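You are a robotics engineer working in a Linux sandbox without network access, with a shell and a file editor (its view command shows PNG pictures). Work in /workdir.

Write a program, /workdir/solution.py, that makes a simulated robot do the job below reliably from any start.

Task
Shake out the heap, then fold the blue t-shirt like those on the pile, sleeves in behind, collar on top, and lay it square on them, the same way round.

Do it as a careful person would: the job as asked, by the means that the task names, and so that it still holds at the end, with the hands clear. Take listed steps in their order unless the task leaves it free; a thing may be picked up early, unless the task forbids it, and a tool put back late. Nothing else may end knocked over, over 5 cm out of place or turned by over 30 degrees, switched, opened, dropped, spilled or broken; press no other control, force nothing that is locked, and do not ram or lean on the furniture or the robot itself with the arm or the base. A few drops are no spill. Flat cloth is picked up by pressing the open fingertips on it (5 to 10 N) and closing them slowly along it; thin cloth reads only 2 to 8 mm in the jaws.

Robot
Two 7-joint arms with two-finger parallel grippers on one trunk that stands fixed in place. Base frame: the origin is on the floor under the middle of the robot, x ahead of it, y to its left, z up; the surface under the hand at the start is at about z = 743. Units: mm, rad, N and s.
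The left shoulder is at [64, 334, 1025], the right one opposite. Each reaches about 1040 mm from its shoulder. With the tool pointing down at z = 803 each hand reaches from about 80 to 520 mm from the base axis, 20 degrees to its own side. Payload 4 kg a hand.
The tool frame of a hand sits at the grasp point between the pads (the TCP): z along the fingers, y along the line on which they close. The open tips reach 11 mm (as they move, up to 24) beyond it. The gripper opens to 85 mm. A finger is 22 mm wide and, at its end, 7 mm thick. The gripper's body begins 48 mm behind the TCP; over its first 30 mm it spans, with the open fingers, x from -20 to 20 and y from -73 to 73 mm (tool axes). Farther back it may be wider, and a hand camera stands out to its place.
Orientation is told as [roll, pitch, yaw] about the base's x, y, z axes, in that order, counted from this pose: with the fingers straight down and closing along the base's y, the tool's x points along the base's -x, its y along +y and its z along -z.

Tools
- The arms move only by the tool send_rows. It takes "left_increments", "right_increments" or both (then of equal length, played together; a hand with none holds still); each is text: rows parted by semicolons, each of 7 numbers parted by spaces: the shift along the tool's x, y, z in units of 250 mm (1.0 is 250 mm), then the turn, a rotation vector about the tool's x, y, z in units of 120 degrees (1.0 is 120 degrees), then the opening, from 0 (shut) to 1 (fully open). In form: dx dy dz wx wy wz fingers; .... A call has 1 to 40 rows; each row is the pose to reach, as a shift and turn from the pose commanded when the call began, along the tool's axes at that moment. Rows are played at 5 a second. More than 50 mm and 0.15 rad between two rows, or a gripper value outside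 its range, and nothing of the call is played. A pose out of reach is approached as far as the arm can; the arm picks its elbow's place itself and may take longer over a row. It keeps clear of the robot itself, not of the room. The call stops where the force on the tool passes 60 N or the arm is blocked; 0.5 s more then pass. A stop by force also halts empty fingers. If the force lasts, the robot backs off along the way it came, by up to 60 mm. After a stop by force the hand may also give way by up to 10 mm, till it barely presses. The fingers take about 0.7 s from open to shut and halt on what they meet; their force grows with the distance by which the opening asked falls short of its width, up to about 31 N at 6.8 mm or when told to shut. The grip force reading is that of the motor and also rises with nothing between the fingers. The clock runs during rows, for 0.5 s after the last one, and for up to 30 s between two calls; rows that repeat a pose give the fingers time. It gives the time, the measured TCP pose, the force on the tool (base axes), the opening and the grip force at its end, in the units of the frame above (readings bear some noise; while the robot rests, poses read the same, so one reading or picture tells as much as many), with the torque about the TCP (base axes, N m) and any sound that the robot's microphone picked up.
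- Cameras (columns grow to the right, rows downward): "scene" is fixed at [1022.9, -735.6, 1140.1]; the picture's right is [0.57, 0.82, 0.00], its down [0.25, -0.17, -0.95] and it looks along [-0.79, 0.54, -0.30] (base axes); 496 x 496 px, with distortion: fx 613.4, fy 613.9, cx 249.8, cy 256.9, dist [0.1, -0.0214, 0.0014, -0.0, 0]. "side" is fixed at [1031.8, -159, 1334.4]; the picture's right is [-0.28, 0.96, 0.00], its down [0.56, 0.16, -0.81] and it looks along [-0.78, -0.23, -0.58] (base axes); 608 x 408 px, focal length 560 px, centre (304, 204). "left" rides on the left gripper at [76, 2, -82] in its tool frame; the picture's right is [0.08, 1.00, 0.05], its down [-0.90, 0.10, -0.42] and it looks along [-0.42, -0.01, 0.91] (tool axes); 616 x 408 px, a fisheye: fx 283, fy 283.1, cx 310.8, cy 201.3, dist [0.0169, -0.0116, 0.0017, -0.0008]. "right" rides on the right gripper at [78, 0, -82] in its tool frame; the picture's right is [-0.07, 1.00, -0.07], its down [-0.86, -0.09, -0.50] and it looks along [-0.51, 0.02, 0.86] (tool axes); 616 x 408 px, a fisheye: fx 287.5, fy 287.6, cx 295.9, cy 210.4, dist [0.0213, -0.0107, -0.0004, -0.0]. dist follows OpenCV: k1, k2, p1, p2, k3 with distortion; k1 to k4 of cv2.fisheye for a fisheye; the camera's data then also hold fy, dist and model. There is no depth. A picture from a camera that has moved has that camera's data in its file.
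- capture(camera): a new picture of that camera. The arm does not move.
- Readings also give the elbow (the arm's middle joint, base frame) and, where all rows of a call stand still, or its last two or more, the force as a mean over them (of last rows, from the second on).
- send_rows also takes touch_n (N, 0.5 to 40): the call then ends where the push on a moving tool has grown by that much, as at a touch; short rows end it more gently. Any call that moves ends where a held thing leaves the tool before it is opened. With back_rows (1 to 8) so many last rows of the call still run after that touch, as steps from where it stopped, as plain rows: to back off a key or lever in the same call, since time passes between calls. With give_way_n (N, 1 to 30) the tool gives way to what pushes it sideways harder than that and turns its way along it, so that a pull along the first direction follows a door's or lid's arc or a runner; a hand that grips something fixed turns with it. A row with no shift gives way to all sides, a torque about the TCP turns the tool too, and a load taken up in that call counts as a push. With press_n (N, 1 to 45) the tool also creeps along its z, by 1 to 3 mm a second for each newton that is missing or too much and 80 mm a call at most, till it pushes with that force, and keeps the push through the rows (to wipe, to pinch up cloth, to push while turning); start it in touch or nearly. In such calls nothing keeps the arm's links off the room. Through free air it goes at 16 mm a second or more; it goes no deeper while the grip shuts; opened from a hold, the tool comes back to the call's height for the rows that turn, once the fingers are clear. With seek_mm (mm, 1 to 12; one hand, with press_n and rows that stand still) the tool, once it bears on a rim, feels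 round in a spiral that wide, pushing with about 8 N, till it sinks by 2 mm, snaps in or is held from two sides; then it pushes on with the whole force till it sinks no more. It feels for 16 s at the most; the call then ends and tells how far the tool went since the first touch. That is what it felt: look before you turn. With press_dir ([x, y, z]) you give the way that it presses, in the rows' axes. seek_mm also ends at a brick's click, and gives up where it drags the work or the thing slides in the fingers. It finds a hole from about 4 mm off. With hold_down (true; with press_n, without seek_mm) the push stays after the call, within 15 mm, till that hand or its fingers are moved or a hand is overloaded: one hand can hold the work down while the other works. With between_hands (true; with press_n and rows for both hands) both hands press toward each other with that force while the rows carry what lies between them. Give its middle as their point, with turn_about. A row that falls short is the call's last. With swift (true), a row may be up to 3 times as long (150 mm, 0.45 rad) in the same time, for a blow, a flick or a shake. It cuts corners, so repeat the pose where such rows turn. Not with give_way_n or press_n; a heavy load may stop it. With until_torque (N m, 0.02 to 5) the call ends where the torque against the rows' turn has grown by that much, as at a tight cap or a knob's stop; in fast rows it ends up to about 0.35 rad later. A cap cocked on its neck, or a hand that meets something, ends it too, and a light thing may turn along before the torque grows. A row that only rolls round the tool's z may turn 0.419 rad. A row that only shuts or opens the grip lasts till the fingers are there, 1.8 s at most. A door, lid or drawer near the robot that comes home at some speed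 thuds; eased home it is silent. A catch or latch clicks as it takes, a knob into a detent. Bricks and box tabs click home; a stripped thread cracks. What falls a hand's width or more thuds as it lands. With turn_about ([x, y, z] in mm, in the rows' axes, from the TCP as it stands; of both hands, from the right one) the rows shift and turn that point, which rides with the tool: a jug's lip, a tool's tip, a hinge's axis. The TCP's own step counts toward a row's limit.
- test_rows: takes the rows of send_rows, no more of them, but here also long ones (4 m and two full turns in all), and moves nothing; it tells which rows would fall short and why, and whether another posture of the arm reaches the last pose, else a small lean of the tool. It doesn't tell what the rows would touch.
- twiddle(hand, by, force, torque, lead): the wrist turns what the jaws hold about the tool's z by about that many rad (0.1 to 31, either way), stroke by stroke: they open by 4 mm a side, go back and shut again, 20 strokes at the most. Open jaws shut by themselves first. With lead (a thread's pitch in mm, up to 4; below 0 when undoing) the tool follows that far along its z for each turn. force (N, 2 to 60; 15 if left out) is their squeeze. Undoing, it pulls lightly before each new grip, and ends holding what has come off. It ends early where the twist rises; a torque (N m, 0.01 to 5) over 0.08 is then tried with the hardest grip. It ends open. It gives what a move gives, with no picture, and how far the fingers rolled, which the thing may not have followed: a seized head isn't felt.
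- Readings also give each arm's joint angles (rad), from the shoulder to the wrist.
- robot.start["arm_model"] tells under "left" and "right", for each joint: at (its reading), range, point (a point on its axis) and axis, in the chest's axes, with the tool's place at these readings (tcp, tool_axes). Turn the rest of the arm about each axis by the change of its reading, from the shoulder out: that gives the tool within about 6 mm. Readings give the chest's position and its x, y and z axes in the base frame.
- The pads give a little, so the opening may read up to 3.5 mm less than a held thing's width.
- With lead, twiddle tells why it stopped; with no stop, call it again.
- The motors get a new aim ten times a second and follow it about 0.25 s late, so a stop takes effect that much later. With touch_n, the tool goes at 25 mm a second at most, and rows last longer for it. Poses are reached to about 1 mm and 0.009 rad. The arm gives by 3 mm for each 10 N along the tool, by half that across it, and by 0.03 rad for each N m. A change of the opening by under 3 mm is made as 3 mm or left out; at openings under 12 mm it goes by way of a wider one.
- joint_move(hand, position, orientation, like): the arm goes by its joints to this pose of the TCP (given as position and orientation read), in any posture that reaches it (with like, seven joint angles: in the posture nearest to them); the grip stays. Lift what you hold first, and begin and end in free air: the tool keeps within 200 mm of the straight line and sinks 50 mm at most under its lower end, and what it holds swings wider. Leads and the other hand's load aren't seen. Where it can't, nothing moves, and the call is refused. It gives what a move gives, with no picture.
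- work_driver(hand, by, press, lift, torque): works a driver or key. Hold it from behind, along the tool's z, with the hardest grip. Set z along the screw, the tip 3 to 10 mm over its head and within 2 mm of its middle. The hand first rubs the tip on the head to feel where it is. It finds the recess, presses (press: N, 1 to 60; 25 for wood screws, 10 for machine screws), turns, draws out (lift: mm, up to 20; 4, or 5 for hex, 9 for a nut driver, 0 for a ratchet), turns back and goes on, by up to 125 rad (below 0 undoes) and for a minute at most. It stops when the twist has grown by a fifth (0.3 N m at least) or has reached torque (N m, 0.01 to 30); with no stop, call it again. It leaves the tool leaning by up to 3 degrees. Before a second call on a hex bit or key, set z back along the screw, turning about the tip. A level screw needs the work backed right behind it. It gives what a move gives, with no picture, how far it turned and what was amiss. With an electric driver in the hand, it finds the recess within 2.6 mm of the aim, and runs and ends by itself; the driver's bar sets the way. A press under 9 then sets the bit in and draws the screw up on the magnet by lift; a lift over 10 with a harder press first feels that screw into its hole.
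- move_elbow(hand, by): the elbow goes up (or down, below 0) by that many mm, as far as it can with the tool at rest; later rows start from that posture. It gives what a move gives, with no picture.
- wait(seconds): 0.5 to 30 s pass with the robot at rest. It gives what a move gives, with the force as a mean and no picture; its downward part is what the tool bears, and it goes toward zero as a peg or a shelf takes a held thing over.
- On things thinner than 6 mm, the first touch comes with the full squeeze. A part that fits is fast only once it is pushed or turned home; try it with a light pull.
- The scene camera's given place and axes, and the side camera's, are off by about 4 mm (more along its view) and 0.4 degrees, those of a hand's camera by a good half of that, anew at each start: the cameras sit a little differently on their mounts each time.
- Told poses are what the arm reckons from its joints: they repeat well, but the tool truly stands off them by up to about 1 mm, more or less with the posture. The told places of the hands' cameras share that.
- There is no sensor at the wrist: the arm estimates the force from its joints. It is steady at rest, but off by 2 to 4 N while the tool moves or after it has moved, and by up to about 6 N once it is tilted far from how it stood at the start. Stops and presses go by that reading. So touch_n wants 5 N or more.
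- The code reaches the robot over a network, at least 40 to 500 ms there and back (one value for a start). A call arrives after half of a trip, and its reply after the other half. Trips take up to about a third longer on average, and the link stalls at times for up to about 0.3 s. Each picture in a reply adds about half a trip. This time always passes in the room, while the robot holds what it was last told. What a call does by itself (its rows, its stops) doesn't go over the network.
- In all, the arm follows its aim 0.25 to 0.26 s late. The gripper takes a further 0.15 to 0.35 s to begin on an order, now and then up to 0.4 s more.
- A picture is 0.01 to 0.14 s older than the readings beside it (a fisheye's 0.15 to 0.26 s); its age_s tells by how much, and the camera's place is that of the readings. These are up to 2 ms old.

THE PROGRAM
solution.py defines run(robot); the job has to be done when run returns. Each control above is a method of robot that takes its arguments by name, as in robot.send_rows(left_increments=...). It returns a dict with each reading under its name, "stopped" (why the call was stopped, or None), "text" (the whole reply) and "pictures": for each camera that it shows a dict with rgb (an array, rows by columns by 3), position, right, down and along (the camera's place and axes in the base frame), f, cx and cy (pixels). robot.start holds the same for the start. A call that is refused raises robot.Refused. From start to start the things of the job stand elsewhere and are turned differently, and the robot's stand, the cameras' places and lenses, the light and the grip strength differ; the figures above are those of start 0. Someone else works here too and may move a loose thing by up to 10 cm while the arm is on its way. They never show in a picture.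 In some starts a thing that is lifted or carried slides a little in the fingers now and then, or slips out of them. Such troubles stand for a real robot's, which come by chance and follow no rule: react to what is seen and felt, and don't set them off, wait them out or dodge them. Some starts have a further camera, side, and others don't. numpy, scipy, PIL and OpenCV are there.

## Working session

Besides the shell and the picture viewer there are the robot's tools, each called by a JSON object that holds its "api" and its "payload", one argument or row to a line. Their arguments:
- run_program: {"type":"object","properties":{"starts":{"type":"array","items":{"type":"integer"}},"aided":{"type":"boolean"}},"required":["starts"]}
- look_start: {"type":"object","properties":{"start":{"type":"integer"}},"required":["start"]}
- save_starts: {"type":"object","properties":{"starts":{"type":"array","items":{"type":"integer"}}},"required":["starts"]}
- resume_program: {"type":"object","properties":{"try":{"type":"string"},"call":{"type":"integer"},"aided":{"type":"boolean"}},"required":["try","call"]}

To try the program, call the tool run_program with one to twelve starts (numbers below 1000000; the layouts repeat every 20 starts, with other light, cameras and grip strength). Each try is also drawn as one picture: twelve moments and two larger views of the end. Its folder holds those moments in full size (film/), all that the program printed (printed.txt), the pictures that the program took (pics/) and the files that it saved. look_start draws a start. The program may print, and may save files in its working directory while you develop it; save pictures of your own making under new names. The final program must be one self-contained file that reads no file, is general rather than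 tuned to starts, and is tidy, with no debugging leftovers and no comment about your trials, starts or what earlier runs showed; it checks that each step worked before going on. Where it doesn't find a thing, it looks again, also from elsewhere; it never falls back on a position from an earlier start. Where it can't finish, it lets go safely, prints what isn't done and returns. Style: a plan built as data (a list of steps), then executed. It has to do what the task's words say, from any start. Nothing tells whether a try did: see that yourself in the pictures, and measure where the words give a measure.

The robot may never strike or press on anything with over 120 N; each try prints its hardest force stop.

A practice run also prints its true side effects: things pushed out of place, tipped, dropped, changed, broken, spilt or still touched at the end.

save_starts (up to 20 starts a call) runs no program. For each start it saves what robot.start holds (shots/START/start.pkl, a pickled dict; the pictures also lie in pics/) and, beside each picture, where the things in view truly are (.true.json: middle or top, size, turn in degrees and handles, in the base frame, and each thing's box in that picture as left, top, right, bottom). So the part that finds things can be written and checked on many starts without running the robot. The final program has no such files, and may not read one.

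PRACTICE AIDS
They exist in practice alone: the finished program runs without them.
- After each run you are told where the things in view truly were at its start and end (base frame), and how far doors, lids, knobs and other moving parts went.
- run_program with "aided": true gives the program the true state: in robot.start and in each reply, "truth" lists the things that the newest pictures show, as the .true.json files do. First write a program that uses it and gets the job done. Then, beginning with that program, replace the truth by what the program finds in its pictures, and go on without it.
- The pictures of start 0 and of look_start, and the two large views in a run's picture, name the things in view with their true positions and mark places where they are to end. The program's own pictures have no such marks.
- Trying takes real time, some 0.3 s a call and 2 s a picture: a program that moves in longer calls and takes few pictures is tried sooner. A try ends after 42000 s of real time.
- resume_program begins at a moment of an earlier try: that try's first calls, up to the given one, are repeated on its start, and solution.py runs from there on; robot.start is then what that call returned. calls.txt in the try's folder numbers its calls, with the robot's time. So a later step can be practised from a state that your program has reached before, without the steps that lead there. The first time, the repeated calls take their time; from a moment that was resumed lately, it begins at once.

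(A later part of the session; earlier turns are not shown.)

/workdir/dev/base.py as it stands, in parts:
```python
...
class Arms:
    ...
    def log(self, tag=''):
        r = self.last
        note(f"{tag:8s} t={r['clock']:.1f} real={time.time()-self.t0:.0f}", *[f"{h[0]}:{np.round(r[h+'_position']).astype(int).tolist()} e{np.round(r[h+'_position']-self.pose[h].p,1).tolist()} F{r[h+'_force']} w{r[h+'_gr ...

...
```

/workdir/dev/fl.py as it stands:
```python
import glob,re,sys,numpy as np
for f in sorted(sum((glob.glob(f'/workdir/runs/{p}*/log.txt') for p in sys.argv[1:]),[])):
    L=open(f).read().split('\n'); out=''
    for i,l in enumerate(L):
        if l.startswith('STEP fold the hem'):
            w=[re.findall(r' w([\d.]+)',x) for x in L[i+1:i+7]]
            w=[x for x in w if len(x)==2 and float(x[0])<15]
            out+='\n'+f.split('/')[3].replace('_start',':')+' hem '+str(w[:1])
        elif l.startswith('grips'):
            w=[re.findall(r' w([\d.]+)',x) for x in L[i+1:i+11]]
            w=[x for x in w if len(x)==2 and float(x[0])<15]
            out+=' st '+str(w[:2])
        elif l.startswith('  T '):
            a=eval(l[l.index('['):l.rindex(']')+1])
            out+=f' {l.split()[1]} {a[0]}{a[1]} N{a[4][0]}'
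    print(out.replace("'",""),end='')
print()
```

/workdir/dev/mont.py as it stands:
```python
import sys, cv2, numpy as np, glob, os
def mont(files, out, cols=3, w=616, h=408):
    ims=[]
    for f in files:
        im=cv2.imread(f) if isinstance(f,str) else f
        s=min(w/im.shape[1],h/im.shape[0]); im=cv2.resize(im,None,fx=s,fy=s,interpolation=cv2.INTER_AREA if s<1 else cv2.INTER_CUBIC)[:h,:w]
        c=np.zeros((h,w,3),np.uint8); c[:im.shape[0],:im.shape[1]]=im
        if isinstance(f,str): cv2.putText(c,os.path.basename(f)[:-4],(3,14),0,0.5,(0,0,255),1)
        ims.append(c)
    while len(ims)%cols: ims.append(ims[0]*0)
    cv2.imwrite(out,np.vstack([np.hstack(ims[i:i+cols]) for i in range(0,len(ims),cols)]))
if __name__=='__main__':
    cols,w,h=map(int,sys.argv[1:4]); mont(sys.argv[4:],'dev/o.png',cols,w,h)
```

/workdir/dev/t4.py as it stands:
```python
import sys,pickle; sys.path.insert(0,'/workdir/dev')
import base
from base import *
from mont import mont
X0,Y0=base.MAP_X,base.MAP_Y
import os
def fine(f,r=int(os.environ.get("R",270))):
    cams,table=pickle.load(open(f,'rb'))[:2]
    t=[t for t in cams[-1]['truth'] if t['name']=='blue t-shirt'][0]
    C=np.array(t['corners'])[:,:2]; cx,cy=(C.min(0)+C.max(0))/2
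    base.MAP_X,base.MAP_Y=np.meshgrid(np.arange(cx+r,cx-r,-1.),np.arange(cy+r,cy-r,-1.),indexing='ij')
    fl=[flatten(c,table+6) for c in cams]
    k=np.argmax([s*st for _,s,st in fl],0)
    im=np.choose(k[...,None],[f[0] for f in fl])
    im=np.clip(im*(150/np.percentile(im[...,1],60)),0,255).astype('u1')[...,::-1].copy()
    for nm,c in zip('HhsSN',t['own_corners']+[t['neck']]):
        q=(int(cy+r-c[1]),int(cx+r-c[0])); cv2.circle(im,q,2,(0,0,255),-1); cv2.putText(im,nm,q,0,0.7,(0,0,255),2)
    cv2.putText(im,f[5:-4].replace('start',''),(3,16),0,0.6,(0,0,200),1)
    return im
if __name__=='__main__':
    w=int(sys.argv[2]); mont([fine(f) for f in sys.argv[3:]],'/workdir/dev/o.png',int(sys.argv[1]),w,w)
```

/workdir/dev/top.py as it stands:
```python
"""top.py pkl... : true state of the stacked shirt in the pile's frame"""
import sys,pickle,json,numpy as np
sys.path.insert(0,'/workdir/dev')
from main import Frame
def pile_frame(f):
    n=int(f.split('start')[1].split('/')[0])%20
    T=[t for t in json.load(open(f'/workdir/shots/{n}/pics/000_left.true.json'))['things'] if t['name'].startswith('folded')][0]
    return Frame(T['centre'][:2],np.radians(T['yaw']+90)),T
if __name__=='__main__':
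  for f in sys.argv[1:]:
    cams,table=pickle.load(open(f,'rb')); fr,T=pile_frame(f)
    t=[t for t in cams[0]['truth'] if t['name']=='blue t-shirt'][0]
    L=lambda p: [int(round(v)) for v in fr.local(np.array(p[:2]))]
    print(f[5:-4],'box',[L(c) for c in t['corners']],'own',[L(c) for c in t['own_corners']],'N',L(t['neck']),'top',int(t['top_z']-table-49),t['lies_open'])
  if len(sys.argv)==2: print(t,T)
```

{"api": "run_program", "payload": {
  "starts": [222,223,224,225,226,228,230,232,235,237,239,247],
  "aided": true
}}

```text
start 222: the program ran to its end; ended at 464 s after 263 calls; force stops 0; side effects: none; picture: runs/044_start222/film.png
truly, at the start (base frame, mm): blue t-shirt middle [566.0, -388.0, 761.0], its own corners (two of the hem, then the upper outer ends) [[555.0, -453.0, 735.0], [638.0, -415.0, 735.0], [662.0, -382.0, 734.0], [489.0, -441.0, 734.0]], the middle of its top edge [577.0, -287.0, 735.0], 20% lying open; folded blue t-shirt middle [555.0, -16.0, 773.0], turned -78.0 degrees; folded blue t-shirt middle [564.0, -6.0, 751.0], turned -80.0 degrees; pile board middle [558.0, -12.0, 737.0], turned -79.0 degrees
truly, at the end (base frame, mm): blue t-shirt middle [537.0, -12.0, 797.0], its own corners (two of the hem, then the upper outer ends) [[640.0, 58.0, 791.0], [670.0, -46.0, 795.0], [550.0, -32.0, 788.0], [560.0, -17.0, 800.0]], the middle of its top edge [631.0, 11.0, 801.0], 26% lying open; folded blue t-shirt middle [555.0, -16.0, 773.0], turned -78.0 degrees; folded blue t-shirt middle [564.0, -6.0, 751.0], turned -80.0 degrees; pile board middle [558.0, -12.0, 737.0], turned -79.0 degrees
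Could not see that it lies square and flat: the shirt does not lie square on the pile.
Not done: see that it lies square and flat.

start 223: the program ran to its end; ended at 442 s after 235 calls; force stops 0; side effects: none; picture: runs/044_start223/film.png
truly, at the start (base frame, mm): blue t-shirt middle [595.0, -310.0, 775.0], its own corners (two of the hem, then the upper outer ends) [[620.0, -249.0, 749.0], [530.0, -268.0, 749.0], [500.0, -295.0, 749.0], [681.0, -275.0, 749.0]], the middle of its top edge [563.0, -406.0, 749.0], 20% lying open; folded blue t-shirt middle [594.0, -33.0, 787.0], turned -54.0 degrees; folded blue t-shirt middle [599.0, -31.0, 765.0], turned -55.0 degrees; pile board middle [596.0, -29.0, 751.0], turned -54.0 degrees
truly, at the end (base frame, mm): blue t-shirt middle [589.0, -37.0, 810.0], its own corners (two of the hem, then the upper outer ends) [[649.0, 40.0, 804.0], [675.0, -1.0, 807.0], [593.0, 12.0, 809.0], [579.0, 15.0, 808.0]], the middle of its top edge [678.0, 24.0, 801.0], 26% lying open; folded blue t-shirt middle [594.0, -33.0, 787.0], turned -54.0 degrees; folded blue t-shirt middle [599.0, -31.0, 765.0], turned -55.0 degrees; pile board middle [596.0, -29.0, 751.0], turned -54.0 degrees
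The shirt lies folded on the pile.

start 224: the program ran to its end; ended at 540 s after 290 calls; force stops 0; side effects: none; picture: runs/044_start224/film.png
truly, at the start (base frame, mm): blue t-shirt middle [545.0, -377.0, 758.0], its own corners (two of the hem, then the upper outer ends) [[564.0, -315.0, 732.0], [476.0, -342.0, 732.0], [449.0, -372.0, 732.0], [628.0, -335.0, 732.0]], the middle of its top edge [522.0, -477.0, 732.0], 20% lying open; folded blue t-shirt middle [541.0, -91.0, 770.0], turned -94.0 degrees; folded blue t-shirt middle [549.0, -93.0, 749.0], turned -95.0 degrees; pile board middle [545.0, -89.0, 735.0], turned -95.0 degrees
truly, at the end (base frame, mm): blue t-shirt middle [567.0, -552.0, 742.0], its own corners (two of the hem, then the upper outer ends) [[483.0, -410.0, 733.0], [343.0, -485.0, 734.0], [478.0, -663.0, 766.0], [793.0, -451.0, 732.0]], the middle of its top edge [656.0, -662.0, 733.0], 68% lying open
Could not spread the shirt on its front: the shirt is not in the fingers.
Could not spread the shirt on its front: time.
Not done: spread the shirt on its front; fold in the first sleeve; fold in the second sleeve; fold the hem up to the collar; see that it is folded like the others; take it by its fold; lay it on the pile, collar on top; see that it lies square and flat.

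start 225: the program ran to its end; ended at 576 s after 321 calls; force stops 0; side effects: none; picture: runs/044_start225/film.png
truly, at the start (base frame, mm): blue t-shirt middle [576.0, -355.0, 760.0], its own corners (two of the hem, then the upper outer ends) [[580.0, -289.0, 734.0], [501.0, -336.0, 734.0], [481.0, -371.0, 733.0], [647.0, -295.0, 733.0]], the middle of its top edge [576.0, -457.0, 734.0], 20% lying open; folded blue t-shirt middle [536.0, -59.0, 771.0], turned -62.0 degrees; folded blue t-shirt middle [542.0, -57.0, 750.0], turned -64.0 degrees; pile board middle [538.0, -54.0, 736.0], turned -63.0 degrees
truly, at the end (base frame, mm): blue t-shirt middle [535.0, -54.0, 795.0], its own corners (two of the hem, then the upper outer ends) [[555.0, 68.0, 786.0], [626.0, -31.0, 786.0], [637.0, -35.0, 791.0], [543.0, -33.0, 794.0]], the middle of its top edge [626.0, 14.0, 783.0], 31% lying open
Could not see that it lies square and flat: the shirt does not lie folded on the pile.
Not done: see that it lies square and flat.

start 226: the program ran to its end; ended at 538 s after 289 calls; force stops 0; side effects: none; picture: runs/044_start226/film.png
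truly, at the start (base frame, mm): blue t-shirt middle [561.0, -424.0, 765.0], its own corners (two of the hem, then the upper outer ends) [[623.0, -402.0, 739.0], [549.0, -348.0, 739.0], [509.0, -343.0, 738.0], [645.0, -465.0, 738.0]], the middle of its top edge [468.0, -464.0, 739.0], 20% lying open; folded blue t-shirt middle [556.0, -69.0, 776.0], turned -103.0 degrees; folded blue t-shirt middle [563.0, -74.0, 755.0], turned -105.0 degrees; pile board middle [561.0, -67.0, 741.0], turned -104.0 degrees
truly, at the end (base frame, mm): blue t-shirt middle [556.0, -69.0, 799.0], its own corners (two of the hem, then the upper outer ends) [[627.0, -73.0, 803.0], [633.0, -119.0, 794.0], [595.0, -80.0, 814.0], [578.0, -19.0, 817.0]], the middle of its top edge [665.0, -96.0, 788.0], 32% lying open
Could not see that it lies square and flat: the shirt sticks out over the pile.
Not done: see that it lies square and flat.

start 228: the program ran to its end; ended at 621 s after 343 calls; force stops 0; side effects: none; picture: runs/044_start228/film.png
truly, at the start (base frame, mm): blue t-shirt middle [525.0, -437.0, 768.0], its own corners (two of the hem, then the upper outer ends) [[518.0, -502.0, 742.0], [599.0, -459.0, 742.0], [620.0, -425.0, 742.0], [451.0, -494.0, 742.0]], the middle of its top edge [529.0, -335.0, 742.0], 20% lying open; folded blue t-shirt middle [573.0, -104.0, 780.0], turned -76.0 degrees; folded blue t-shirt middle [581.0, -97.0, 759.0], turned -78.0 degrees; pile board middle [576.0, -100.0, 745.0], turned -77.0 degrees
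truly, at the end (base frame, mm): blue t-shirt middle [569.0, -104.0, 805.0], its own corners (two of the hem, then the upper outer ends) [[643.0, -55.0, 800.0], [663.0, -114.0, 802.0], [603.0, -131.0, 799.0], [559.0, -96.0, 820.0]], the middle of its top edge [682.0, -85.0, 792.0], 29% lying open; folded blue t-shirt middle [573.0, -104.0, 780.0], turned -76.0 degrees; folded blue t-shirt middle [581.0, -97.0, 759.0], turned -78.0 degrees; pile board middle [576.0, -100.0, 745.0], turned -77.0 degrees
Could not spread the shirt on its front: the shirt is not in the fingers.
The shirt lies folded on the pile.

start 230: the program ran to its end; ended at 381 s after 211 calls; force stops 0; side effects: none; picture: runs/044_start230/film.png
truly, at the start (base frame, mm): blue t-shirt middle [516.0, -454.0, 777.0], its own corners (two of the hem, then the upper outer ends) [[516.0, -519.0, 751.0], [592.0, -468.0, 751.0], [610.0, -431.0, 751.0], [449.0, -519.0, 751.0]], the middle of its top edge [509.0, -352.0, 751.0], 20% lying open; folded blue t-shirt middle [478.0, -99.0, 789.0], turned -97.0 degrees; folded blue t-shirt middle [485.0, -101.0, 767.0], turned -99.0 degrees; pile board middle [482.0, -97.0, 753.0], turned -98.0 degrees
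truly, at the end (base frame, mm): blue t-shirt middle [460.0, -97.0, 815.0], its own corners (two of the hem, then the upper outer ends) [[545.0, -86.0, 810.0], [556.0, -132.0, 806.0], [494.0, -73.0, 808.0], [453.0, -64.0, 834.0]], the middle of its top edge [563.0, -122.0, 802.0], 26% lying open; folded blue t-shirt middle [478.0, -99.0, 789.0], turned -97.0 degrees; folded blue t-shirt middle [485.0, -101.0, 767.0], turned -99.0 degrees; pile board middle [482.0, -97.0, 753.0], turned -98.0 degrees
The shirt lies folded on the pile.

start 232: the program ran to its end; ended at 472 s after 275 calls; force stops 0; side effects: none; picture: runs/044_start232/film.png
truly, at the start (base frame, mm): blue t-shirt middle [606.0, -329.0, 759.0], its own corners (two of the hem, then the upper outer ends) [[625.0, -392.0, 733.0], [683.0, -320.0, 733.0], [689.0, -280.0, 732.0], [561.0, -411.0, 732.0]], the middle of its top edge [570.0, -234.0, 733.0], 20% lying open; folded blue t-shirt middle [557.0, 18.0, 771.0], turned -76.0 degrees; folded blue t-shirt middle [565.0, 28.0, 749.0], turned -77.0 degrees; pile board middle [560.0, 22.0, 735.0], turned -76.0 degrees
truly, at the end (base frame, mm): blue t-shirt middle [557.0, 20.0, 795.0], its own corners (two of the hem, then the upper outer ends) [[626.0, 86.0, 787.0], [626.0, 31.0, 795.0], [602.0, 7.0, 796.0], [588.0, 66.0, 795.0]], the middle of its top edge [662.0, 62.0, 782.0], 26% lying open; folded blue t-shirt middle [557.0, 18.0, 771.0], turned -76.0 degrees; folded blue t-shirt middle [565.0, 28.0, 749.0], turned -77.0 degrees; pile board middle [560.0, 22.0, 735.0], turned -76.0 degrees
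The shirt lies folded on the pile.

start 235: the program ran to its end; ended at 565 s after 269 calls; force stops 0; side effects: none; picture: runs/044_start235/film.png
truly, at the start (base frame, mm): blue t-shirt middle [615.0, -341.0, 765.0], its own corners (two of the hem, then the upper outer ends) [[669.0, -378.0, 739.0], [670.0, -286.0, 739.0], [650.0, -251.0, 738.0], [631.0, -433.0, 738.0]], the middle of its top edge [528.0, -288.0, 739.0], 20% lying open; folded blue t-shirt middle [488.0, 7.0, 776.0], turned -74.0 degrees; folded blue t-shirt middle [496.0, 17.0, 755.0], turned -76.0 degrees; pile board middle [491.0, 10.0, 741.0], turned -75.0 degrees
truly, at the end (base frame, mm): blue t-shirt middle [486.0, 8.0, 801.0], its own corners (two of the hem, then the upper outer ends) [[552.0, 76.0, 793.0], [583.0, 5.0, 794.0], [544.0, -18.0, 800.0], [482.0, 26.0, 814.0]], the middle of its top edge [590.0, 43.0, 788.0], 29% lying open; folded blue t-shirt middle [488.0, 7.0, 776.0], turned -74.0 degrees; folded blue t-shirt middle [496.0, 17.0, 755.0], turned -76.0 degrees; pile board middle [491.0, 10.0, 741.0], turned -75.0 degrees
Could not see that it lies square and flat: the shirt sticks out over the pile.
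Not done: see that it lies square and flat.

start 237: the program ran to its end; ended at 446 s after 269 calls; force stops 0; side effects: none; picture: runs/044_start237/film.png
truly, at the start (base frame, mm): blue t-shirt middle [591.0, -354.0, 761.0], its own corners (two of the hem, then the upper outer ends) [[527.0, -363.0, 735.0], [588.0, -431.0, 735.0], [627.0, -444.0, 735.0], [518.0, -297.0, 735.0]], the middle of its top edge [691.0, -333.0, 735.0], 20% lying open; folded blue t-shirt middle [509.0, -52.0, 773.0], turned -94.0 degrees; folded blue t-shirt middle [517.0, -56.0, 751.0], turned -96.0 degrees; pile board middle [513.0, -50.0, 737.0], turned -95.0 degrees
truly, at the end (base frame, mm): blue t-shirt middle [508.0, -43.0, 797.0], its own corners (two of the hem, then the upper outer ends) [[607.0, 3.0, 791.0], [595.0, -100.0, 788.0], [550.0, -54.0, 801.0], [508.0, 13.0, 809.0]], the middle of its top edge [620.0, -45.0, 784.0], 31% lying open; folded blue t-shirt middle [509.0, -52.0, 773.0], turned -94.0 degrees
Could not see that it lies square and flat: the shirt sticks out over the pile.
Not done: see that it lies square and flat.

start 239: the program ran to its end; ended at 401 s after 223 calls; force stops 0; side effects: none; picture: runs/044_start239/film.png
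truly, at the start (base frame, mm): blue t-shirt middle [578.0, -384.0, 771.0], its own corners (two of the hem, then the upper outer ends) [[575.0, -320.0, 746.0], [540.0, -353.0, 752.0], [486.0, -371.0, 746.0], [668.0, -361.0, 746.0]], the middle of its top edge [543.0, -485.0, 747.0], 21% lying open; folded blue t-shirt middle [570.0, -21.0, 784.0], turned -88.0 degrees; folded blue t-shirt middle [578.0, -18.0, 763.0], turned -89.0 degrees; pile board middle [573.0, -18.0, 749.0], turned -88.0 degrees
truly, at the end (base frame, mm): blue t-shirt middle [551.0, -23.0, 808.0], its own corners (two of the hem, then the upper outer ends) [[638.0, 56.0, 799.0], [655.0, -37.0, 803.0], [564.0, -3.0, 799.0], [580.0, -63.0, 807.0]], the middle of its top edge [660.0, -24.0, 800.0], 26% lying open; folded blue t-shirt middle [570.0, -21.0, 784.0], turned -88.0 degrees; folded blue t-shirt middle [578.0, -18.0, 763.0], turned -89.0 degrees
Could not see that it lies square and flat: the shirt does not lie square on the pile.
Not done: see that it lies square and flat.

start 247: the program ran to its end; ended at 439 s after 256 calls; force stops 0; side effects: none; picture: runs/044_start247/film.png
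truly, at the start (base frame, mm): blue t-shirt middle [618.0, -300.0, 765.0], its own corners (two of the hem, then the upper outer ends) [[662.0, -252.0, 739.0], [571.0, -238.0, 739.0], [534.0, -253.0, 738.0], [711.0, -297.0, 738.0]], the middle of its top edge [554.0, -379.0, 739.0], 20% lying open; folded blue t-shirt middle [574.0, 83.0, 776.0], turned -91.0 degrees; folded blue t-shirt middle [582.0, 79.0, 755.0], turned -92.0 degrees; pile board middle [578.0, 86.0, 741.0], turned -92.0 degrees
truly, at the end (base frame, mm): blue t-shirt middle [547.0, 84.0, 801.0], its own corners (two of the hem, then the upper outer ends) [[636.0, 103.0, 792.0], [640.0, 63.0, 798.0], [586.0, 113.0, 806.0], [541.0, 144.0, 796.0]], the middle of its top edge [657.0, 53.0, 788.0], 27% lying open; folded blue t-shirt middle [574.0, 83.0, 776.0], turned -91.0 degrees; folded blue t-shirt middle [582.0, 79.0, 755.0], turned -92.0 degrees; pile board middle [578.0, 86.0, 741.0], turned -92.0 degrees
Could not see that it lies square and flat: the shirt sticks out over the pile.
Not done: see that it lies square and flat.
```

```bash
cd /workdir; python3 dev/off.py 044; python3 dev/fl.py 044; grep -c THIN runs/044*/log.txt | grep -v :0; for d in runs/044*; do echo $d; grep -E "^  T " $d/log.txt; done; python3 dev/pk.py 6 300 runs/044_start*
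```

```text
044:222 W183 L196 sq0.90 g69,-70 skew -0.6 pdir  14 hands -3.7 | rel box 14.5 motif  15.4 rim  8.5 rot  1.8 v -6.4| [6.7, 7.6] [6.7, 6.7] [13.0, 5.3, 3.4, 4.7]
044:223 W174 L208 sq0.92 g66,-66 skew -0.3 pdir  37 hands -4.5 | rel box  1.3 motif  10.0 rim  2.4 rot -2.5 v  0.4| [7.6, 9.4] [6.8, 7.2] [1.9, 8.3, 6.2, 2.1]
044:226 W212 L218 sq0.89 g73,-74 skew  0.5 pdir -12 hands -3.8 | rel box  2.9 motif  -3.5 rim  4.8 rot  0.4 v  4.8| [7.6, 7.6] [6.8, 6.8] [27.5, 17.0, 25.5, 2.6]
044:228 W191 L222 sq0.90 g72,-75 skew -4.2 pdir  14 hands -3.9 | rel box  0.0 motif   3.6 rim -0.1 rot -2.4 v  5.6| [8.8, 8.1] [7.5, 7.3] [4.7, 17.8, 12.8, 1.4]
044:230 W178 L214 sq0.90 g68,-67 skew  2.6 pdir  -6 hands -4.3 | rel box -1.1 motif   2.9 rim  1.5 rot -0.2 v -8.6| [7.1, 7.6] [7.1, 6.9] [1.8, 5.0, 7.5, 13.7]
044:232 W174 L217 sq0.92 g65,-55 skew -0.8 pdir  16 hands-10.0 | rel box  5.1 motif  17.8 rim 11.9 rot  5.1 v  2.8| [6.4, 6.0] [6.4, 4.8] [8.5, 15.4, 4.7, 0.5]
044:235 W188 L212 sq0.88 g72,-47 skew  6.2 pdir  17 hands-13.9 | rel box 14.2 motif  12.5 rim 15.9 rot  2.0 v  4.5| [8.0, 3.6] [7.6, 3.6] [17.5, 15.5, 13.5, 1.0]
044:237 W198 L219 sq0.91 g78,-73 skew  1.0 pdir  -4 hands -3.6 | rel box 13.7 motif  15.6 rim 17.8 rot  4.2 v  7.1| [7.6, 8.0] [7.1, 6.3] [33.5, 18.8, 5.2, 0.1]
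044:239 W170 L205 sq0.94 g64,-62 skew  1.4 pdir   3 hands -6.8 | rel box 10.4 motif   6.7 rim 10.6 rot -2.8 v -7.2| [8.5, 8.1] [7.6, 7.6] [9.6, 5.5, 2.0, 12.4]
044:247 W192 L205 sq0.90 g66,-63 skew -3.0 pdir   0 hands -5.9 | rel box -1.9 motif -10.8 rim -4.0 rot -4.4 v-10.0| [7.9, 6.8] [7.6, 6.5] [4.1, 5.5, 24.0, 15.8]

044:222 hem [[3.6, 5.6]] hem [0, -27, 5][19, -34, 19] N-1 st [[6.7, 7.6], [6.7, 6.7]] above [30, 143, -16][-54, 142, -34] N2 laid [49, 101, 13][-55, 111, 16] N11
044:223 hem [[4.3, 4.0]] hem [16, -100, -43][8, -83, -44] N7 st [[7.6, 9.4], [6.8, 7.2]] above [22, 139, -5][-16, 142, 0] N-4 laid [28, 87, 7][-22, 83, 12] N0
044:225 hem [[2.4, 5.7]] hem [14, -95, -43][6, -83, -44] N-4 st [[6.8, 4.3]] hem [20, -95, -43][5, -77, -44] N0 st [[6.5, 4.3]] hem [21, -97, -43][5, -78, -44] N0 st [[5.7, 3.5], [5.7, 3.5]] above [72, 127, 0][-21, 137, -3] N-1 laid [98, 75, 9][-23, 93, 5] N6
044:226 hem [[3.2, 5.8]] hem [-5, -75, -36][-14, -82, -41] N-10 st [[7.6, 7.6], [6.8, 6.8]] above [0, 148, 12][-35, 136, 3] N-12 laid [7, 69, 23][-36, 84, 13] N-9
044:228 hem [[1.6, 4.4]] hem [-9, -60, -29][-13, -89, -40] N3 st [[8.8, 8.1], [7.5, 7.3]] above [30, 136, 2][-35, 148, 3] N-10 laid [32, 79, 15][-30, 82, 17] N-2
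044:230 hem [[2.3, 2.8]] hem [5, -90, -44][-13, -86, -43] N-15 st [[7.1, 7.6], [7.1, 6.9]] above [20, 135, 3][-19, 144, -3] N-16 laid [19, 65, 12][-24, 83, 7] N-14
044:232 hem [[2.4, 2.8]] hem [1, -82, -36][-18, -77, -35] N3 st [[6.4, 6.0], [6.4, 4.8]] above [31, 135, -2][-7, 134, 12] N-4 laid [42, 84, 9][-10, 68, 18] N4
044:235 hem [[6.0, 5.2]] hem [8, -97, -43][-11, -84, -44] N-8 st [[8.0, 4.4]] hem [8, -97, -43][-11, -86, -44] N-10 st [[7.6, 5.6]] hem [8, -96, -43][-12, -85, -44] N-12 st [[8.0, 3.6], [7.6, 3.6]] above [39, 127, 1][-27, 141, -1] N-6 laid [46, 78, 8][-29, 86, 8] N3
044:237 hem [[5.7, 4.0]] hem [26, -96, -37][3, -84, -38] N-6 st [[7.6, 8.0], [7.1, 6.3]] above [46, 137, -8][-37, 142, -1] N2 laid [58, 92, 14][-44, 86, 10] N8
044:239 hem [[3.9, 6.0]] hem [59, -91, -5][-8, -96, -40] N-1 st [[8.5, 8.1], [7.6, 7.6]] above [65, 105, 6][-11, 139, -3] N-3 laid [77, 76, 10][-15, 93, 16] N4
044:247 hem [[2.3, 5.9]] hem [2, -87, -41][-17, -94, -26] N-6 st [[8.5, 5.6]] hem [7, -84, -42][-13, -92, -27] N-7 st [[7.9, 5.2]] hem [8, -83, -42][-10, -92, -27] N-6 st [[7.9, 6.8], [7.6, 6.5]] above [15, 144, 14][-16, 132, 12] N-31 laid [19, 65, 8][-16, 69, 12] N-32
runs/044_start225/log.txt:2
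runs/044_start235/log.txt:2
runs/044_start247/log.txt:2
runs/044_start222
  T hem [[0, -27, 5], [19, -34, 19], [-11, 1, -18], [-11, -3, -32], [-1, -91, -43], [33, -18, 284]] 25.30
  T above [[30, 143, -16], [-54, 142, -34], [-18, 140, 83], [-7, 158, 73], [2, 165, -9], [-70, 155, 167]] 196.30
  T laid [[49, 101, 13], [-55, 111, 16], [-18, 4, 9], [-5, 17, 23], [11, 95, 20], [-70, -70, 16]] 47.30
runs/044_start223
  T hem [[16, -100, -43], [8, -83, -44], [45, -12, -27], [57, 0, -37], [7, -97, -45], [29, -29, 282]] -0.26
  T above [[22, 139, -5], [-16, 142, 0], [36, 148, 58], [50, 149, 65], [-4, 159, -20], [-67, 155, 166]] 195.74
  T laid [[28, 87, 7], [-22, 83, 12], [38, 31, 13], [50, 22, 12], [0, 107, 3], [-67, -70, 16]] 45.74
runs/044_start224
runs/044_start225
  T hem [[14, -95, -43], [6, -83, -44], [6, -12, -27], [11, -6, -37], [-4, -100, -43], [32, -28, 280]] -3.89
  T hem [[20, -95, -43], [5, -77, -44], [6, -9, -27], [13, -6, -37], [0, -100, -43], [30, -15, 280]] -4.89
  T hem [[21, -97, -43], [5, -78, -44], [8, -12, -27], [13, -7, -37], [0, -101, -43], [34, -18, 280]] -5.89
  T above [[72, 127, 0], [-21, 137, -3], [-32, 158, -4], [8, 149, 61], [-1, 165, -33], [-72, 156, 167]] 192.11
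  T laid [[98, 75, 9], [-23, 93, 5], [-33, 104, 8], [9, 30, 13], [6, 124, -4], [-72, -69, 16]] 42.11
runs/044_start226
  T hem [[-5, -75, -36], [-14, -82, -41], [-9, 17, -40], [54, 14, -41], [-10, -100, -41], [31, -17, 283]] 5.15
  T above [[0, 148, 12], [-35, 136, 3], [-7, 173, 52], [46, 169, 72], [-12, 159, -31], [-74, 155, 167]] 193.15
  T laid [[7, 69, 23], [-36, 84, 13], [-5, 43, 31], [49, 21, 33], [-9, 121, -2], [-74, -70, 16]] 42.15
runs/044_start228
  T hem [[-9, -60, -29], [-13, -89, -40], [-37, 12, -25], [21, 35, -40], [3, -102, -41], [31, -29, 284]] 7.11
  T above [[30, 136, 2], [-35, 148, 3], [-35, 149, 66], [12, 165, 90], [-10, 167, -31], [-74, 155, 167]] 194.11
  T laid [[32, 79, 15], [-30, 82, 17], [-33, 26, 13], [13, -8, 35], [-2, 119, -2], [-74, -70, 16]] 45.11
runs/044_start230
  T hem [[5, -90, -44], [-13, -86, -43], [22, -16, -17], [29, 32, -43], [-15, -96, -43], [26, -28, 280]] 0.25
  T above [[20, 135, 3], [-19, 144, -3], [25, 131, 68], [33, 173, 108], [-16, 156, -18], [-68, 154, 167]] 197.25
  T laid [[19, 65, 12], [-24, 83, 7], [26, 16, 9], [32, -21, 35], [-14, 95, 2], [-68, -71, 16]] 47.25
runs/044_start232
  T hem [[1, -82, -36], [-18, -77, -35], [-22, 0, -29], [40, -20, -32], [3, -102, -44], [28, -25, 283]] 5.60
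  T above [[31, 135, -2], [-7, 134, 12], [-24, 156, 54], [28, 147, 40], [-4, 171, -30], [-73, 153, 167]] 193.60
  T laid [[42, 84, 9], [-10, 68, 18], [-26, 40, 18], [33, 44, 17], [4, 116, 0], [-73, -72, 16]] 44.60
runs/044_start235
  T hem [[8, -97, -43], [-11, -84, -44], [-20, 11, -32], [28, 23, -43], [-8, -100, -46], [26, -35, 281]] -3.76
  T hem [[8, -97, -43], [-11, -86, -44], [-21, 10, -32], [29, 19, -43], [-10, -102, -46], [25, -32, 281]] -10.76
  T hem [[8, -96, -43], [-12, -85, -44], [-21, 10, -32], [27, 17, -43], [-12, -102, -46], [24, -32, 281]] -10.76
  T above [[39, 127, 1], [-27, 141, -1], [-38, 153, 46], [22, 168, 80], [-6, 164, -26], [-80, 155, 167]] 197.24
  T laid [[46, 78, 8], [-29, 86, 8], [-41, 43, 15], [19, 0, 29], [3, 108, 2], [-80, -70, 16]] 48.24
runs/044_start237
  T hem [[26, -96, -37], [3, -84, -38], [1, -1, -33], [60, 19, -40], [-6, -102, -40], [31, -16, 284]] 7.51
  T above [[46, 137, -8], [-37, 142, -1], [-7, 151, 54], [58, 170, 89], [2, 158, -30], [-76, 154, 167]] 196.51
  T laid [[58, 92, 14], [-44, 86, 10], [-3, 40, 24], [61, 0, 30], [8, 115, 3], [-76, -71, 16]] 46.51
runs/044_start239
  T hem [[59, -91, -5], [-8, -96, -40], [20, 2, -22], [-36, -4, -26], [-1, -95, -43], [29, -18, 284]] 2.43
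  T above [[65, 105, 6], [-11, 139, -3], [20, 143, 86], [-38, 153, 75], [-3, 150, -17], [-69, 155, 167]] 195.43
  T laid [[77, 76, 10], [-15, 93, 16], [20, 5, 9], [-38, 25, 18], [4, 102, 11], [-69, -70, 16]] 48.43
runs/044_start247
  T hem [[2, -87, -41], [-17, -94, -26], [31, -15, -32], [62, 26, -24], [-6, -96, -44], [19, -29, 282]] 1.01
  T hem [[7, -84, -42], [-13, -92, -27], [35, -15, -29], [65, 26, -28], [-7, -96, -44], [18, -33, 282]] -3.99
  T hem [[8, -83, -42], [-10, -92, -27], [36, -13, -28], [65, 28, -27], [-6, -95, -44], [23, -32, 282]] -3.99
  T above [[15, 144, 14], [-16, 132, 12], [27, 149, 69], [61, 136, 113], [-31, 163, -15], [-69, 155, 167]] 205.01
  T laid [[19, 65, 8], [-16, 69, 12], [29, 21, 21], [64, -24, 11], [-32, 100, 4], [-69, -70, 16]] 51.01
```

View /workdir/dev/o.png

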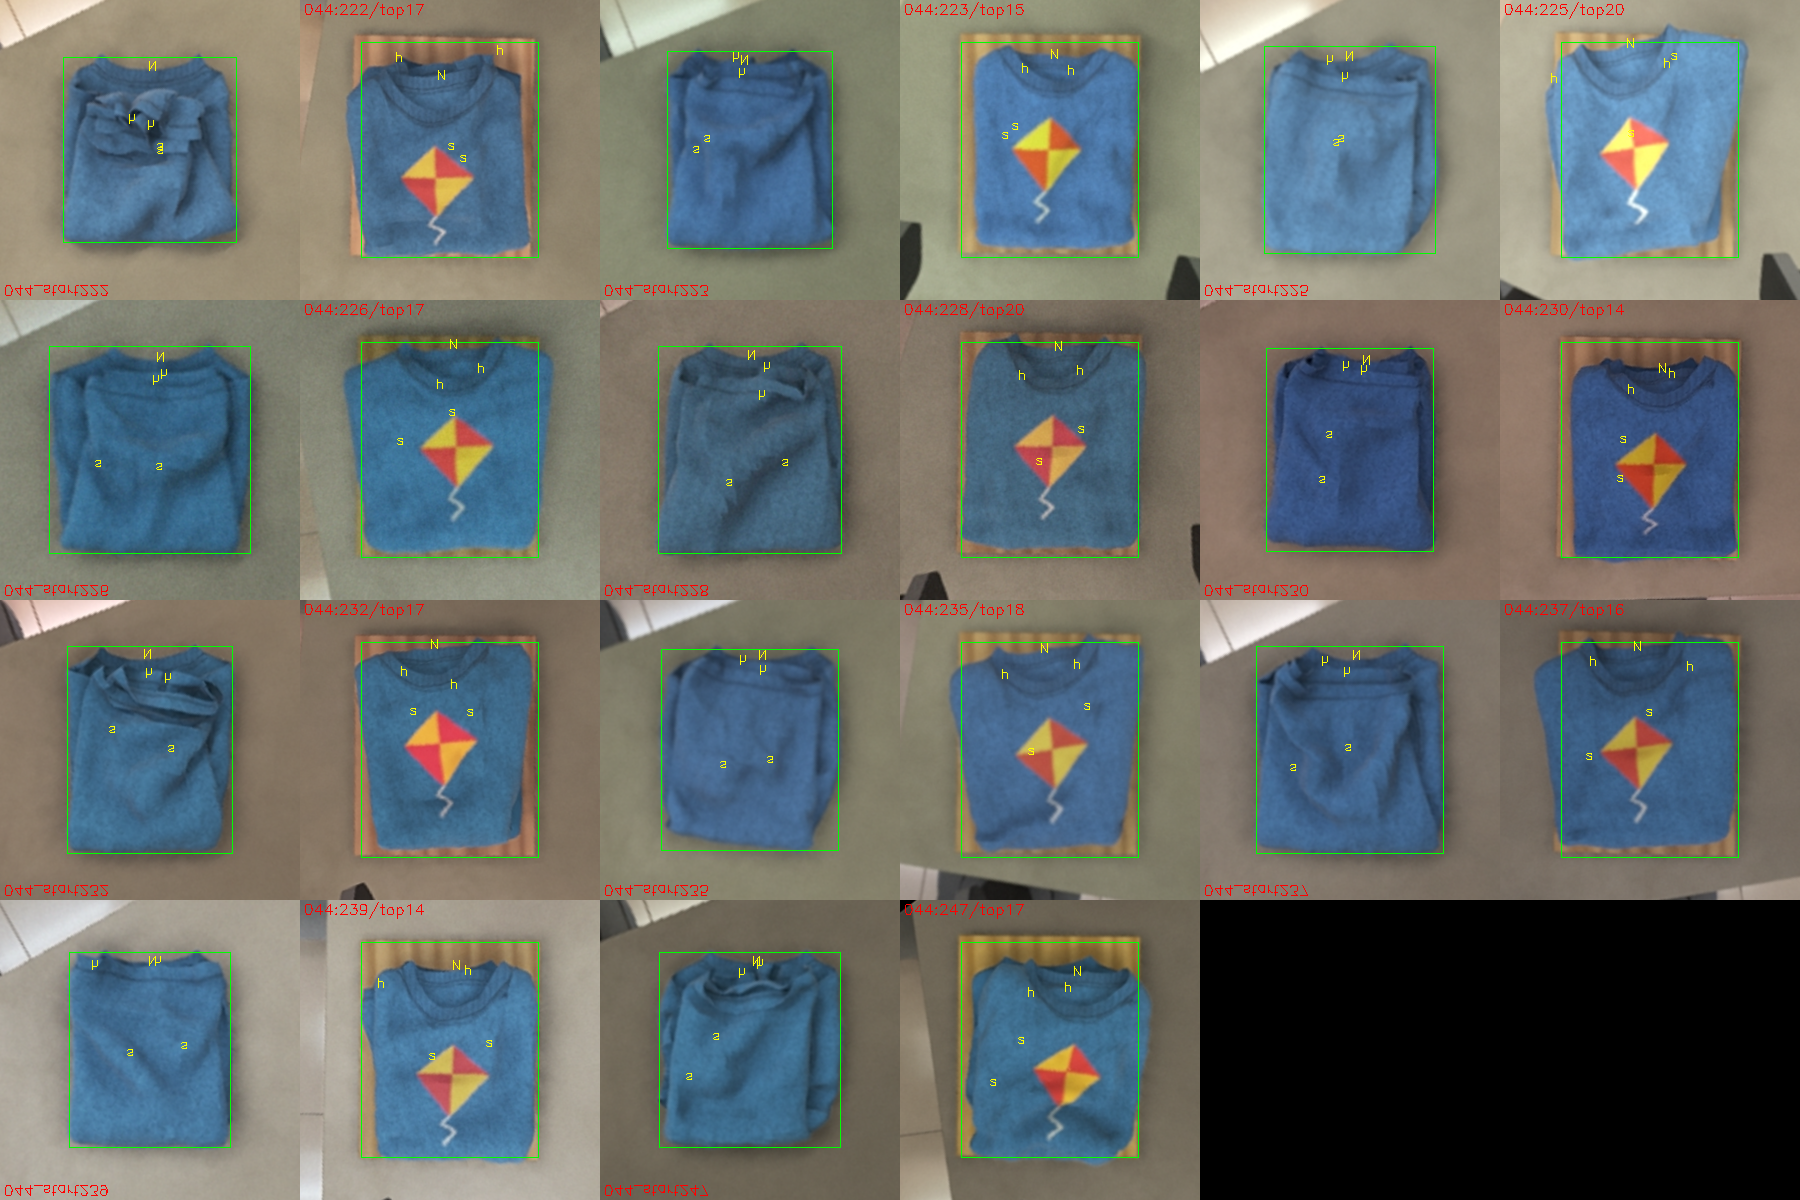

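```bash
cd /workdir; cat > dev/pre.py <<'EOF'
import glob,re,sys,numpy as np
num=lambda l:[float(x) for x in re.findall(r'-?\d+\.?\d*',l)]
files=[];X=[]
for f in sorted(sum((glob.glob(f'/workdir/runs/{p}*/log.txt') for p in sys.argv[2:]),[])):
    L=open(f).read().split('\n'); b=f.split('/')[3][:3]
    for i,l in enumerate(L):
        if l.startswith(' truth map'): n=int(l.split()[2]); T=np.array(eval(l[l.index('['):l.rindex(']')+1]))
        if l.startswith('STEP fold the hem'):
            files.append(f.replace('log.txt',f'map{n:02d}.pkl'))
            rows=[x for x in L[i+1:i+8] if len(re.findall(r' w\d\.',x))==2]
            pk=[x for x in L[i:i+25] if x.startswith('packet')]
            if len(rows)<2 or not pk: continue
            P=lambda x:np.mean([np.array(eval(a))[:2] for a in re.findall(r'[lr](\[[^]]*\])',x)],0)
            W=lambda x:[float(a) for a in re.findall(r' w([\d.]+)',x)]
            end={'043':63,'044':55}.get(b,53); body=np.linalg.norm(P(rows[0])-P(rows[1]))+end+23
            X.append([end,body,*W(rows[0]),*W(rows[1]),num(pk[0])[4]])
            if sys.argv[1]=='n': print(f.split('/')[3],np.round(X[-1],1))
if sys.argv[1]=='f': print(*files)
else:
    X=np.array(X); y=X[:,-1]-(X[:,0]-55)/2
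    for cols in ([1],[2,3],[1,2,3],[1,4,5]):
        A=np.column_stack([X[:,cols]-X[:,cols].mean(0),np.ones(len(X))]); c=np.linalg.lstsq(A,y,rcond=None)[0]; print(cols,X[:,cols].mean(0).round(1),c.round(2),y.std().round(1),(y-A@c).std().round(1))
EOF
python3 dev/pre.py n 040 041 043 044 | tail -36; R=270 python3 dev/t4.py 7 270 $(python3 dev/pre.py f 043 044)
```

```text
040_start187 [ 53.  424.6   6.4   2.5   3.9   2.5 210.1]
041_start188 [ 53.  421.8   6.5   3.6   3.6   3.1 223.9]
041_start189 [ 53.  429.6   4.9   6.5   3.4   3.4 215.2]
041_start190 [ 53.  428.2   3.3   1.9   3.    1.9 221.2]
041_start195 [ 53.  422.4   4.8   4.8   4.5   2.7 218. ]
041_start197 [ 53.  420.8   6.9   2.1   2.7   1.5 218.7]
041_start198 [ 53.  423.5   2.2   5.2   2.2   3.  218.1]
041_start201 [ 53.  426.9   3.9   4.8   3.2   4.4 211.7]
041_start202 [ 53.  418.5   4.3   3.5   3.5   1.9 219.9]
041_start203 [ 53.  421.6   7.5   5.5   4.1   2.  210.2]
041_start204 [ 53.  418.1   6.5   4.4   2.9   4.  215.8]
041_start205 [ 53.  428.3   3.4   2.7   3.4   2.7 213.8]
041_start207 [ 53.  424.4   5.    4.    3.2   4.  227.8]
043_start206 [ 63.  400.6   5.7   1.6   3.2   1.6 220.9]
043_start209 [ 63.  425.9   2.9   2.9   2.9   2.3 231.4]
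043_start211 [ 63.  422.7   2.    2.    2.    2.  226.4]
043_start213 [ 63.  419.7   2.3   5.6   2.3   3.6 222.8]
043_start214 [ 63.  429.3   3.1   3.5   3.1   3.1 214.5]
043_start216 [ 63.  423.5   5.1   5.1   4.8   5.1 216.8]
043_start220 [ 63.  415.5   4.3   2.9   2.2   2.5 227.2]
043_start227 [ 63.  417.5   2.7   5.4   2.4   3.1 223.5]
044_start222 [ 55.  392.5   3.6   5.6   2.8   2.8 196.4]
044_start223 [ 55.  411.4   4.3   4.    3.6   3.6 207.9]
044_start225 [ 55.  424.6   2.4   5.7   1.9   4.3 216.7]
044_start226 [ 55.  409.7   3.2   5.8   2.2   5.  218.2]
044_start228 [ 55.  420.6   1.6   4.4   1.6   3.9 221.5]
044_start230 [ 55.  422.2   2.3   2.8   2.1   2.3 213.9]
044_start232 [ 55.  425.6   2.4   2.8   2.    2.8 217.1]
044_start235 [ 55.  422.2   6.    5.2   2.8   4.8 213.5]
044_start237 [ 55.  427.5   5.7   4.    3.1   4.  219. ]
044_start239 [ 55.  426.9   3.9   6.    3.9   4.8 204.7]
044_start247 [ 55.  423.4   2.3   5.9   2.3   4.  209.6]
[1] [421.1] [  0.26 216.73] 6.3 5.9
[2, 3] [4.3 4.2] [ 1.0000e-02 -9.5000e-01  2.1673e+02] 6.3 6.1
[1, 2, 3] [421.1   4.3   4.2] [ 2.8000e-01  8.0000e-02 -1.1400e+00  2.1673e+02] 6.3 5.7
[1, 4, 5] [421.1   3.1   3.2] [  0.32  -1.51  -1.72 216.73] 6.3 5.5
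```

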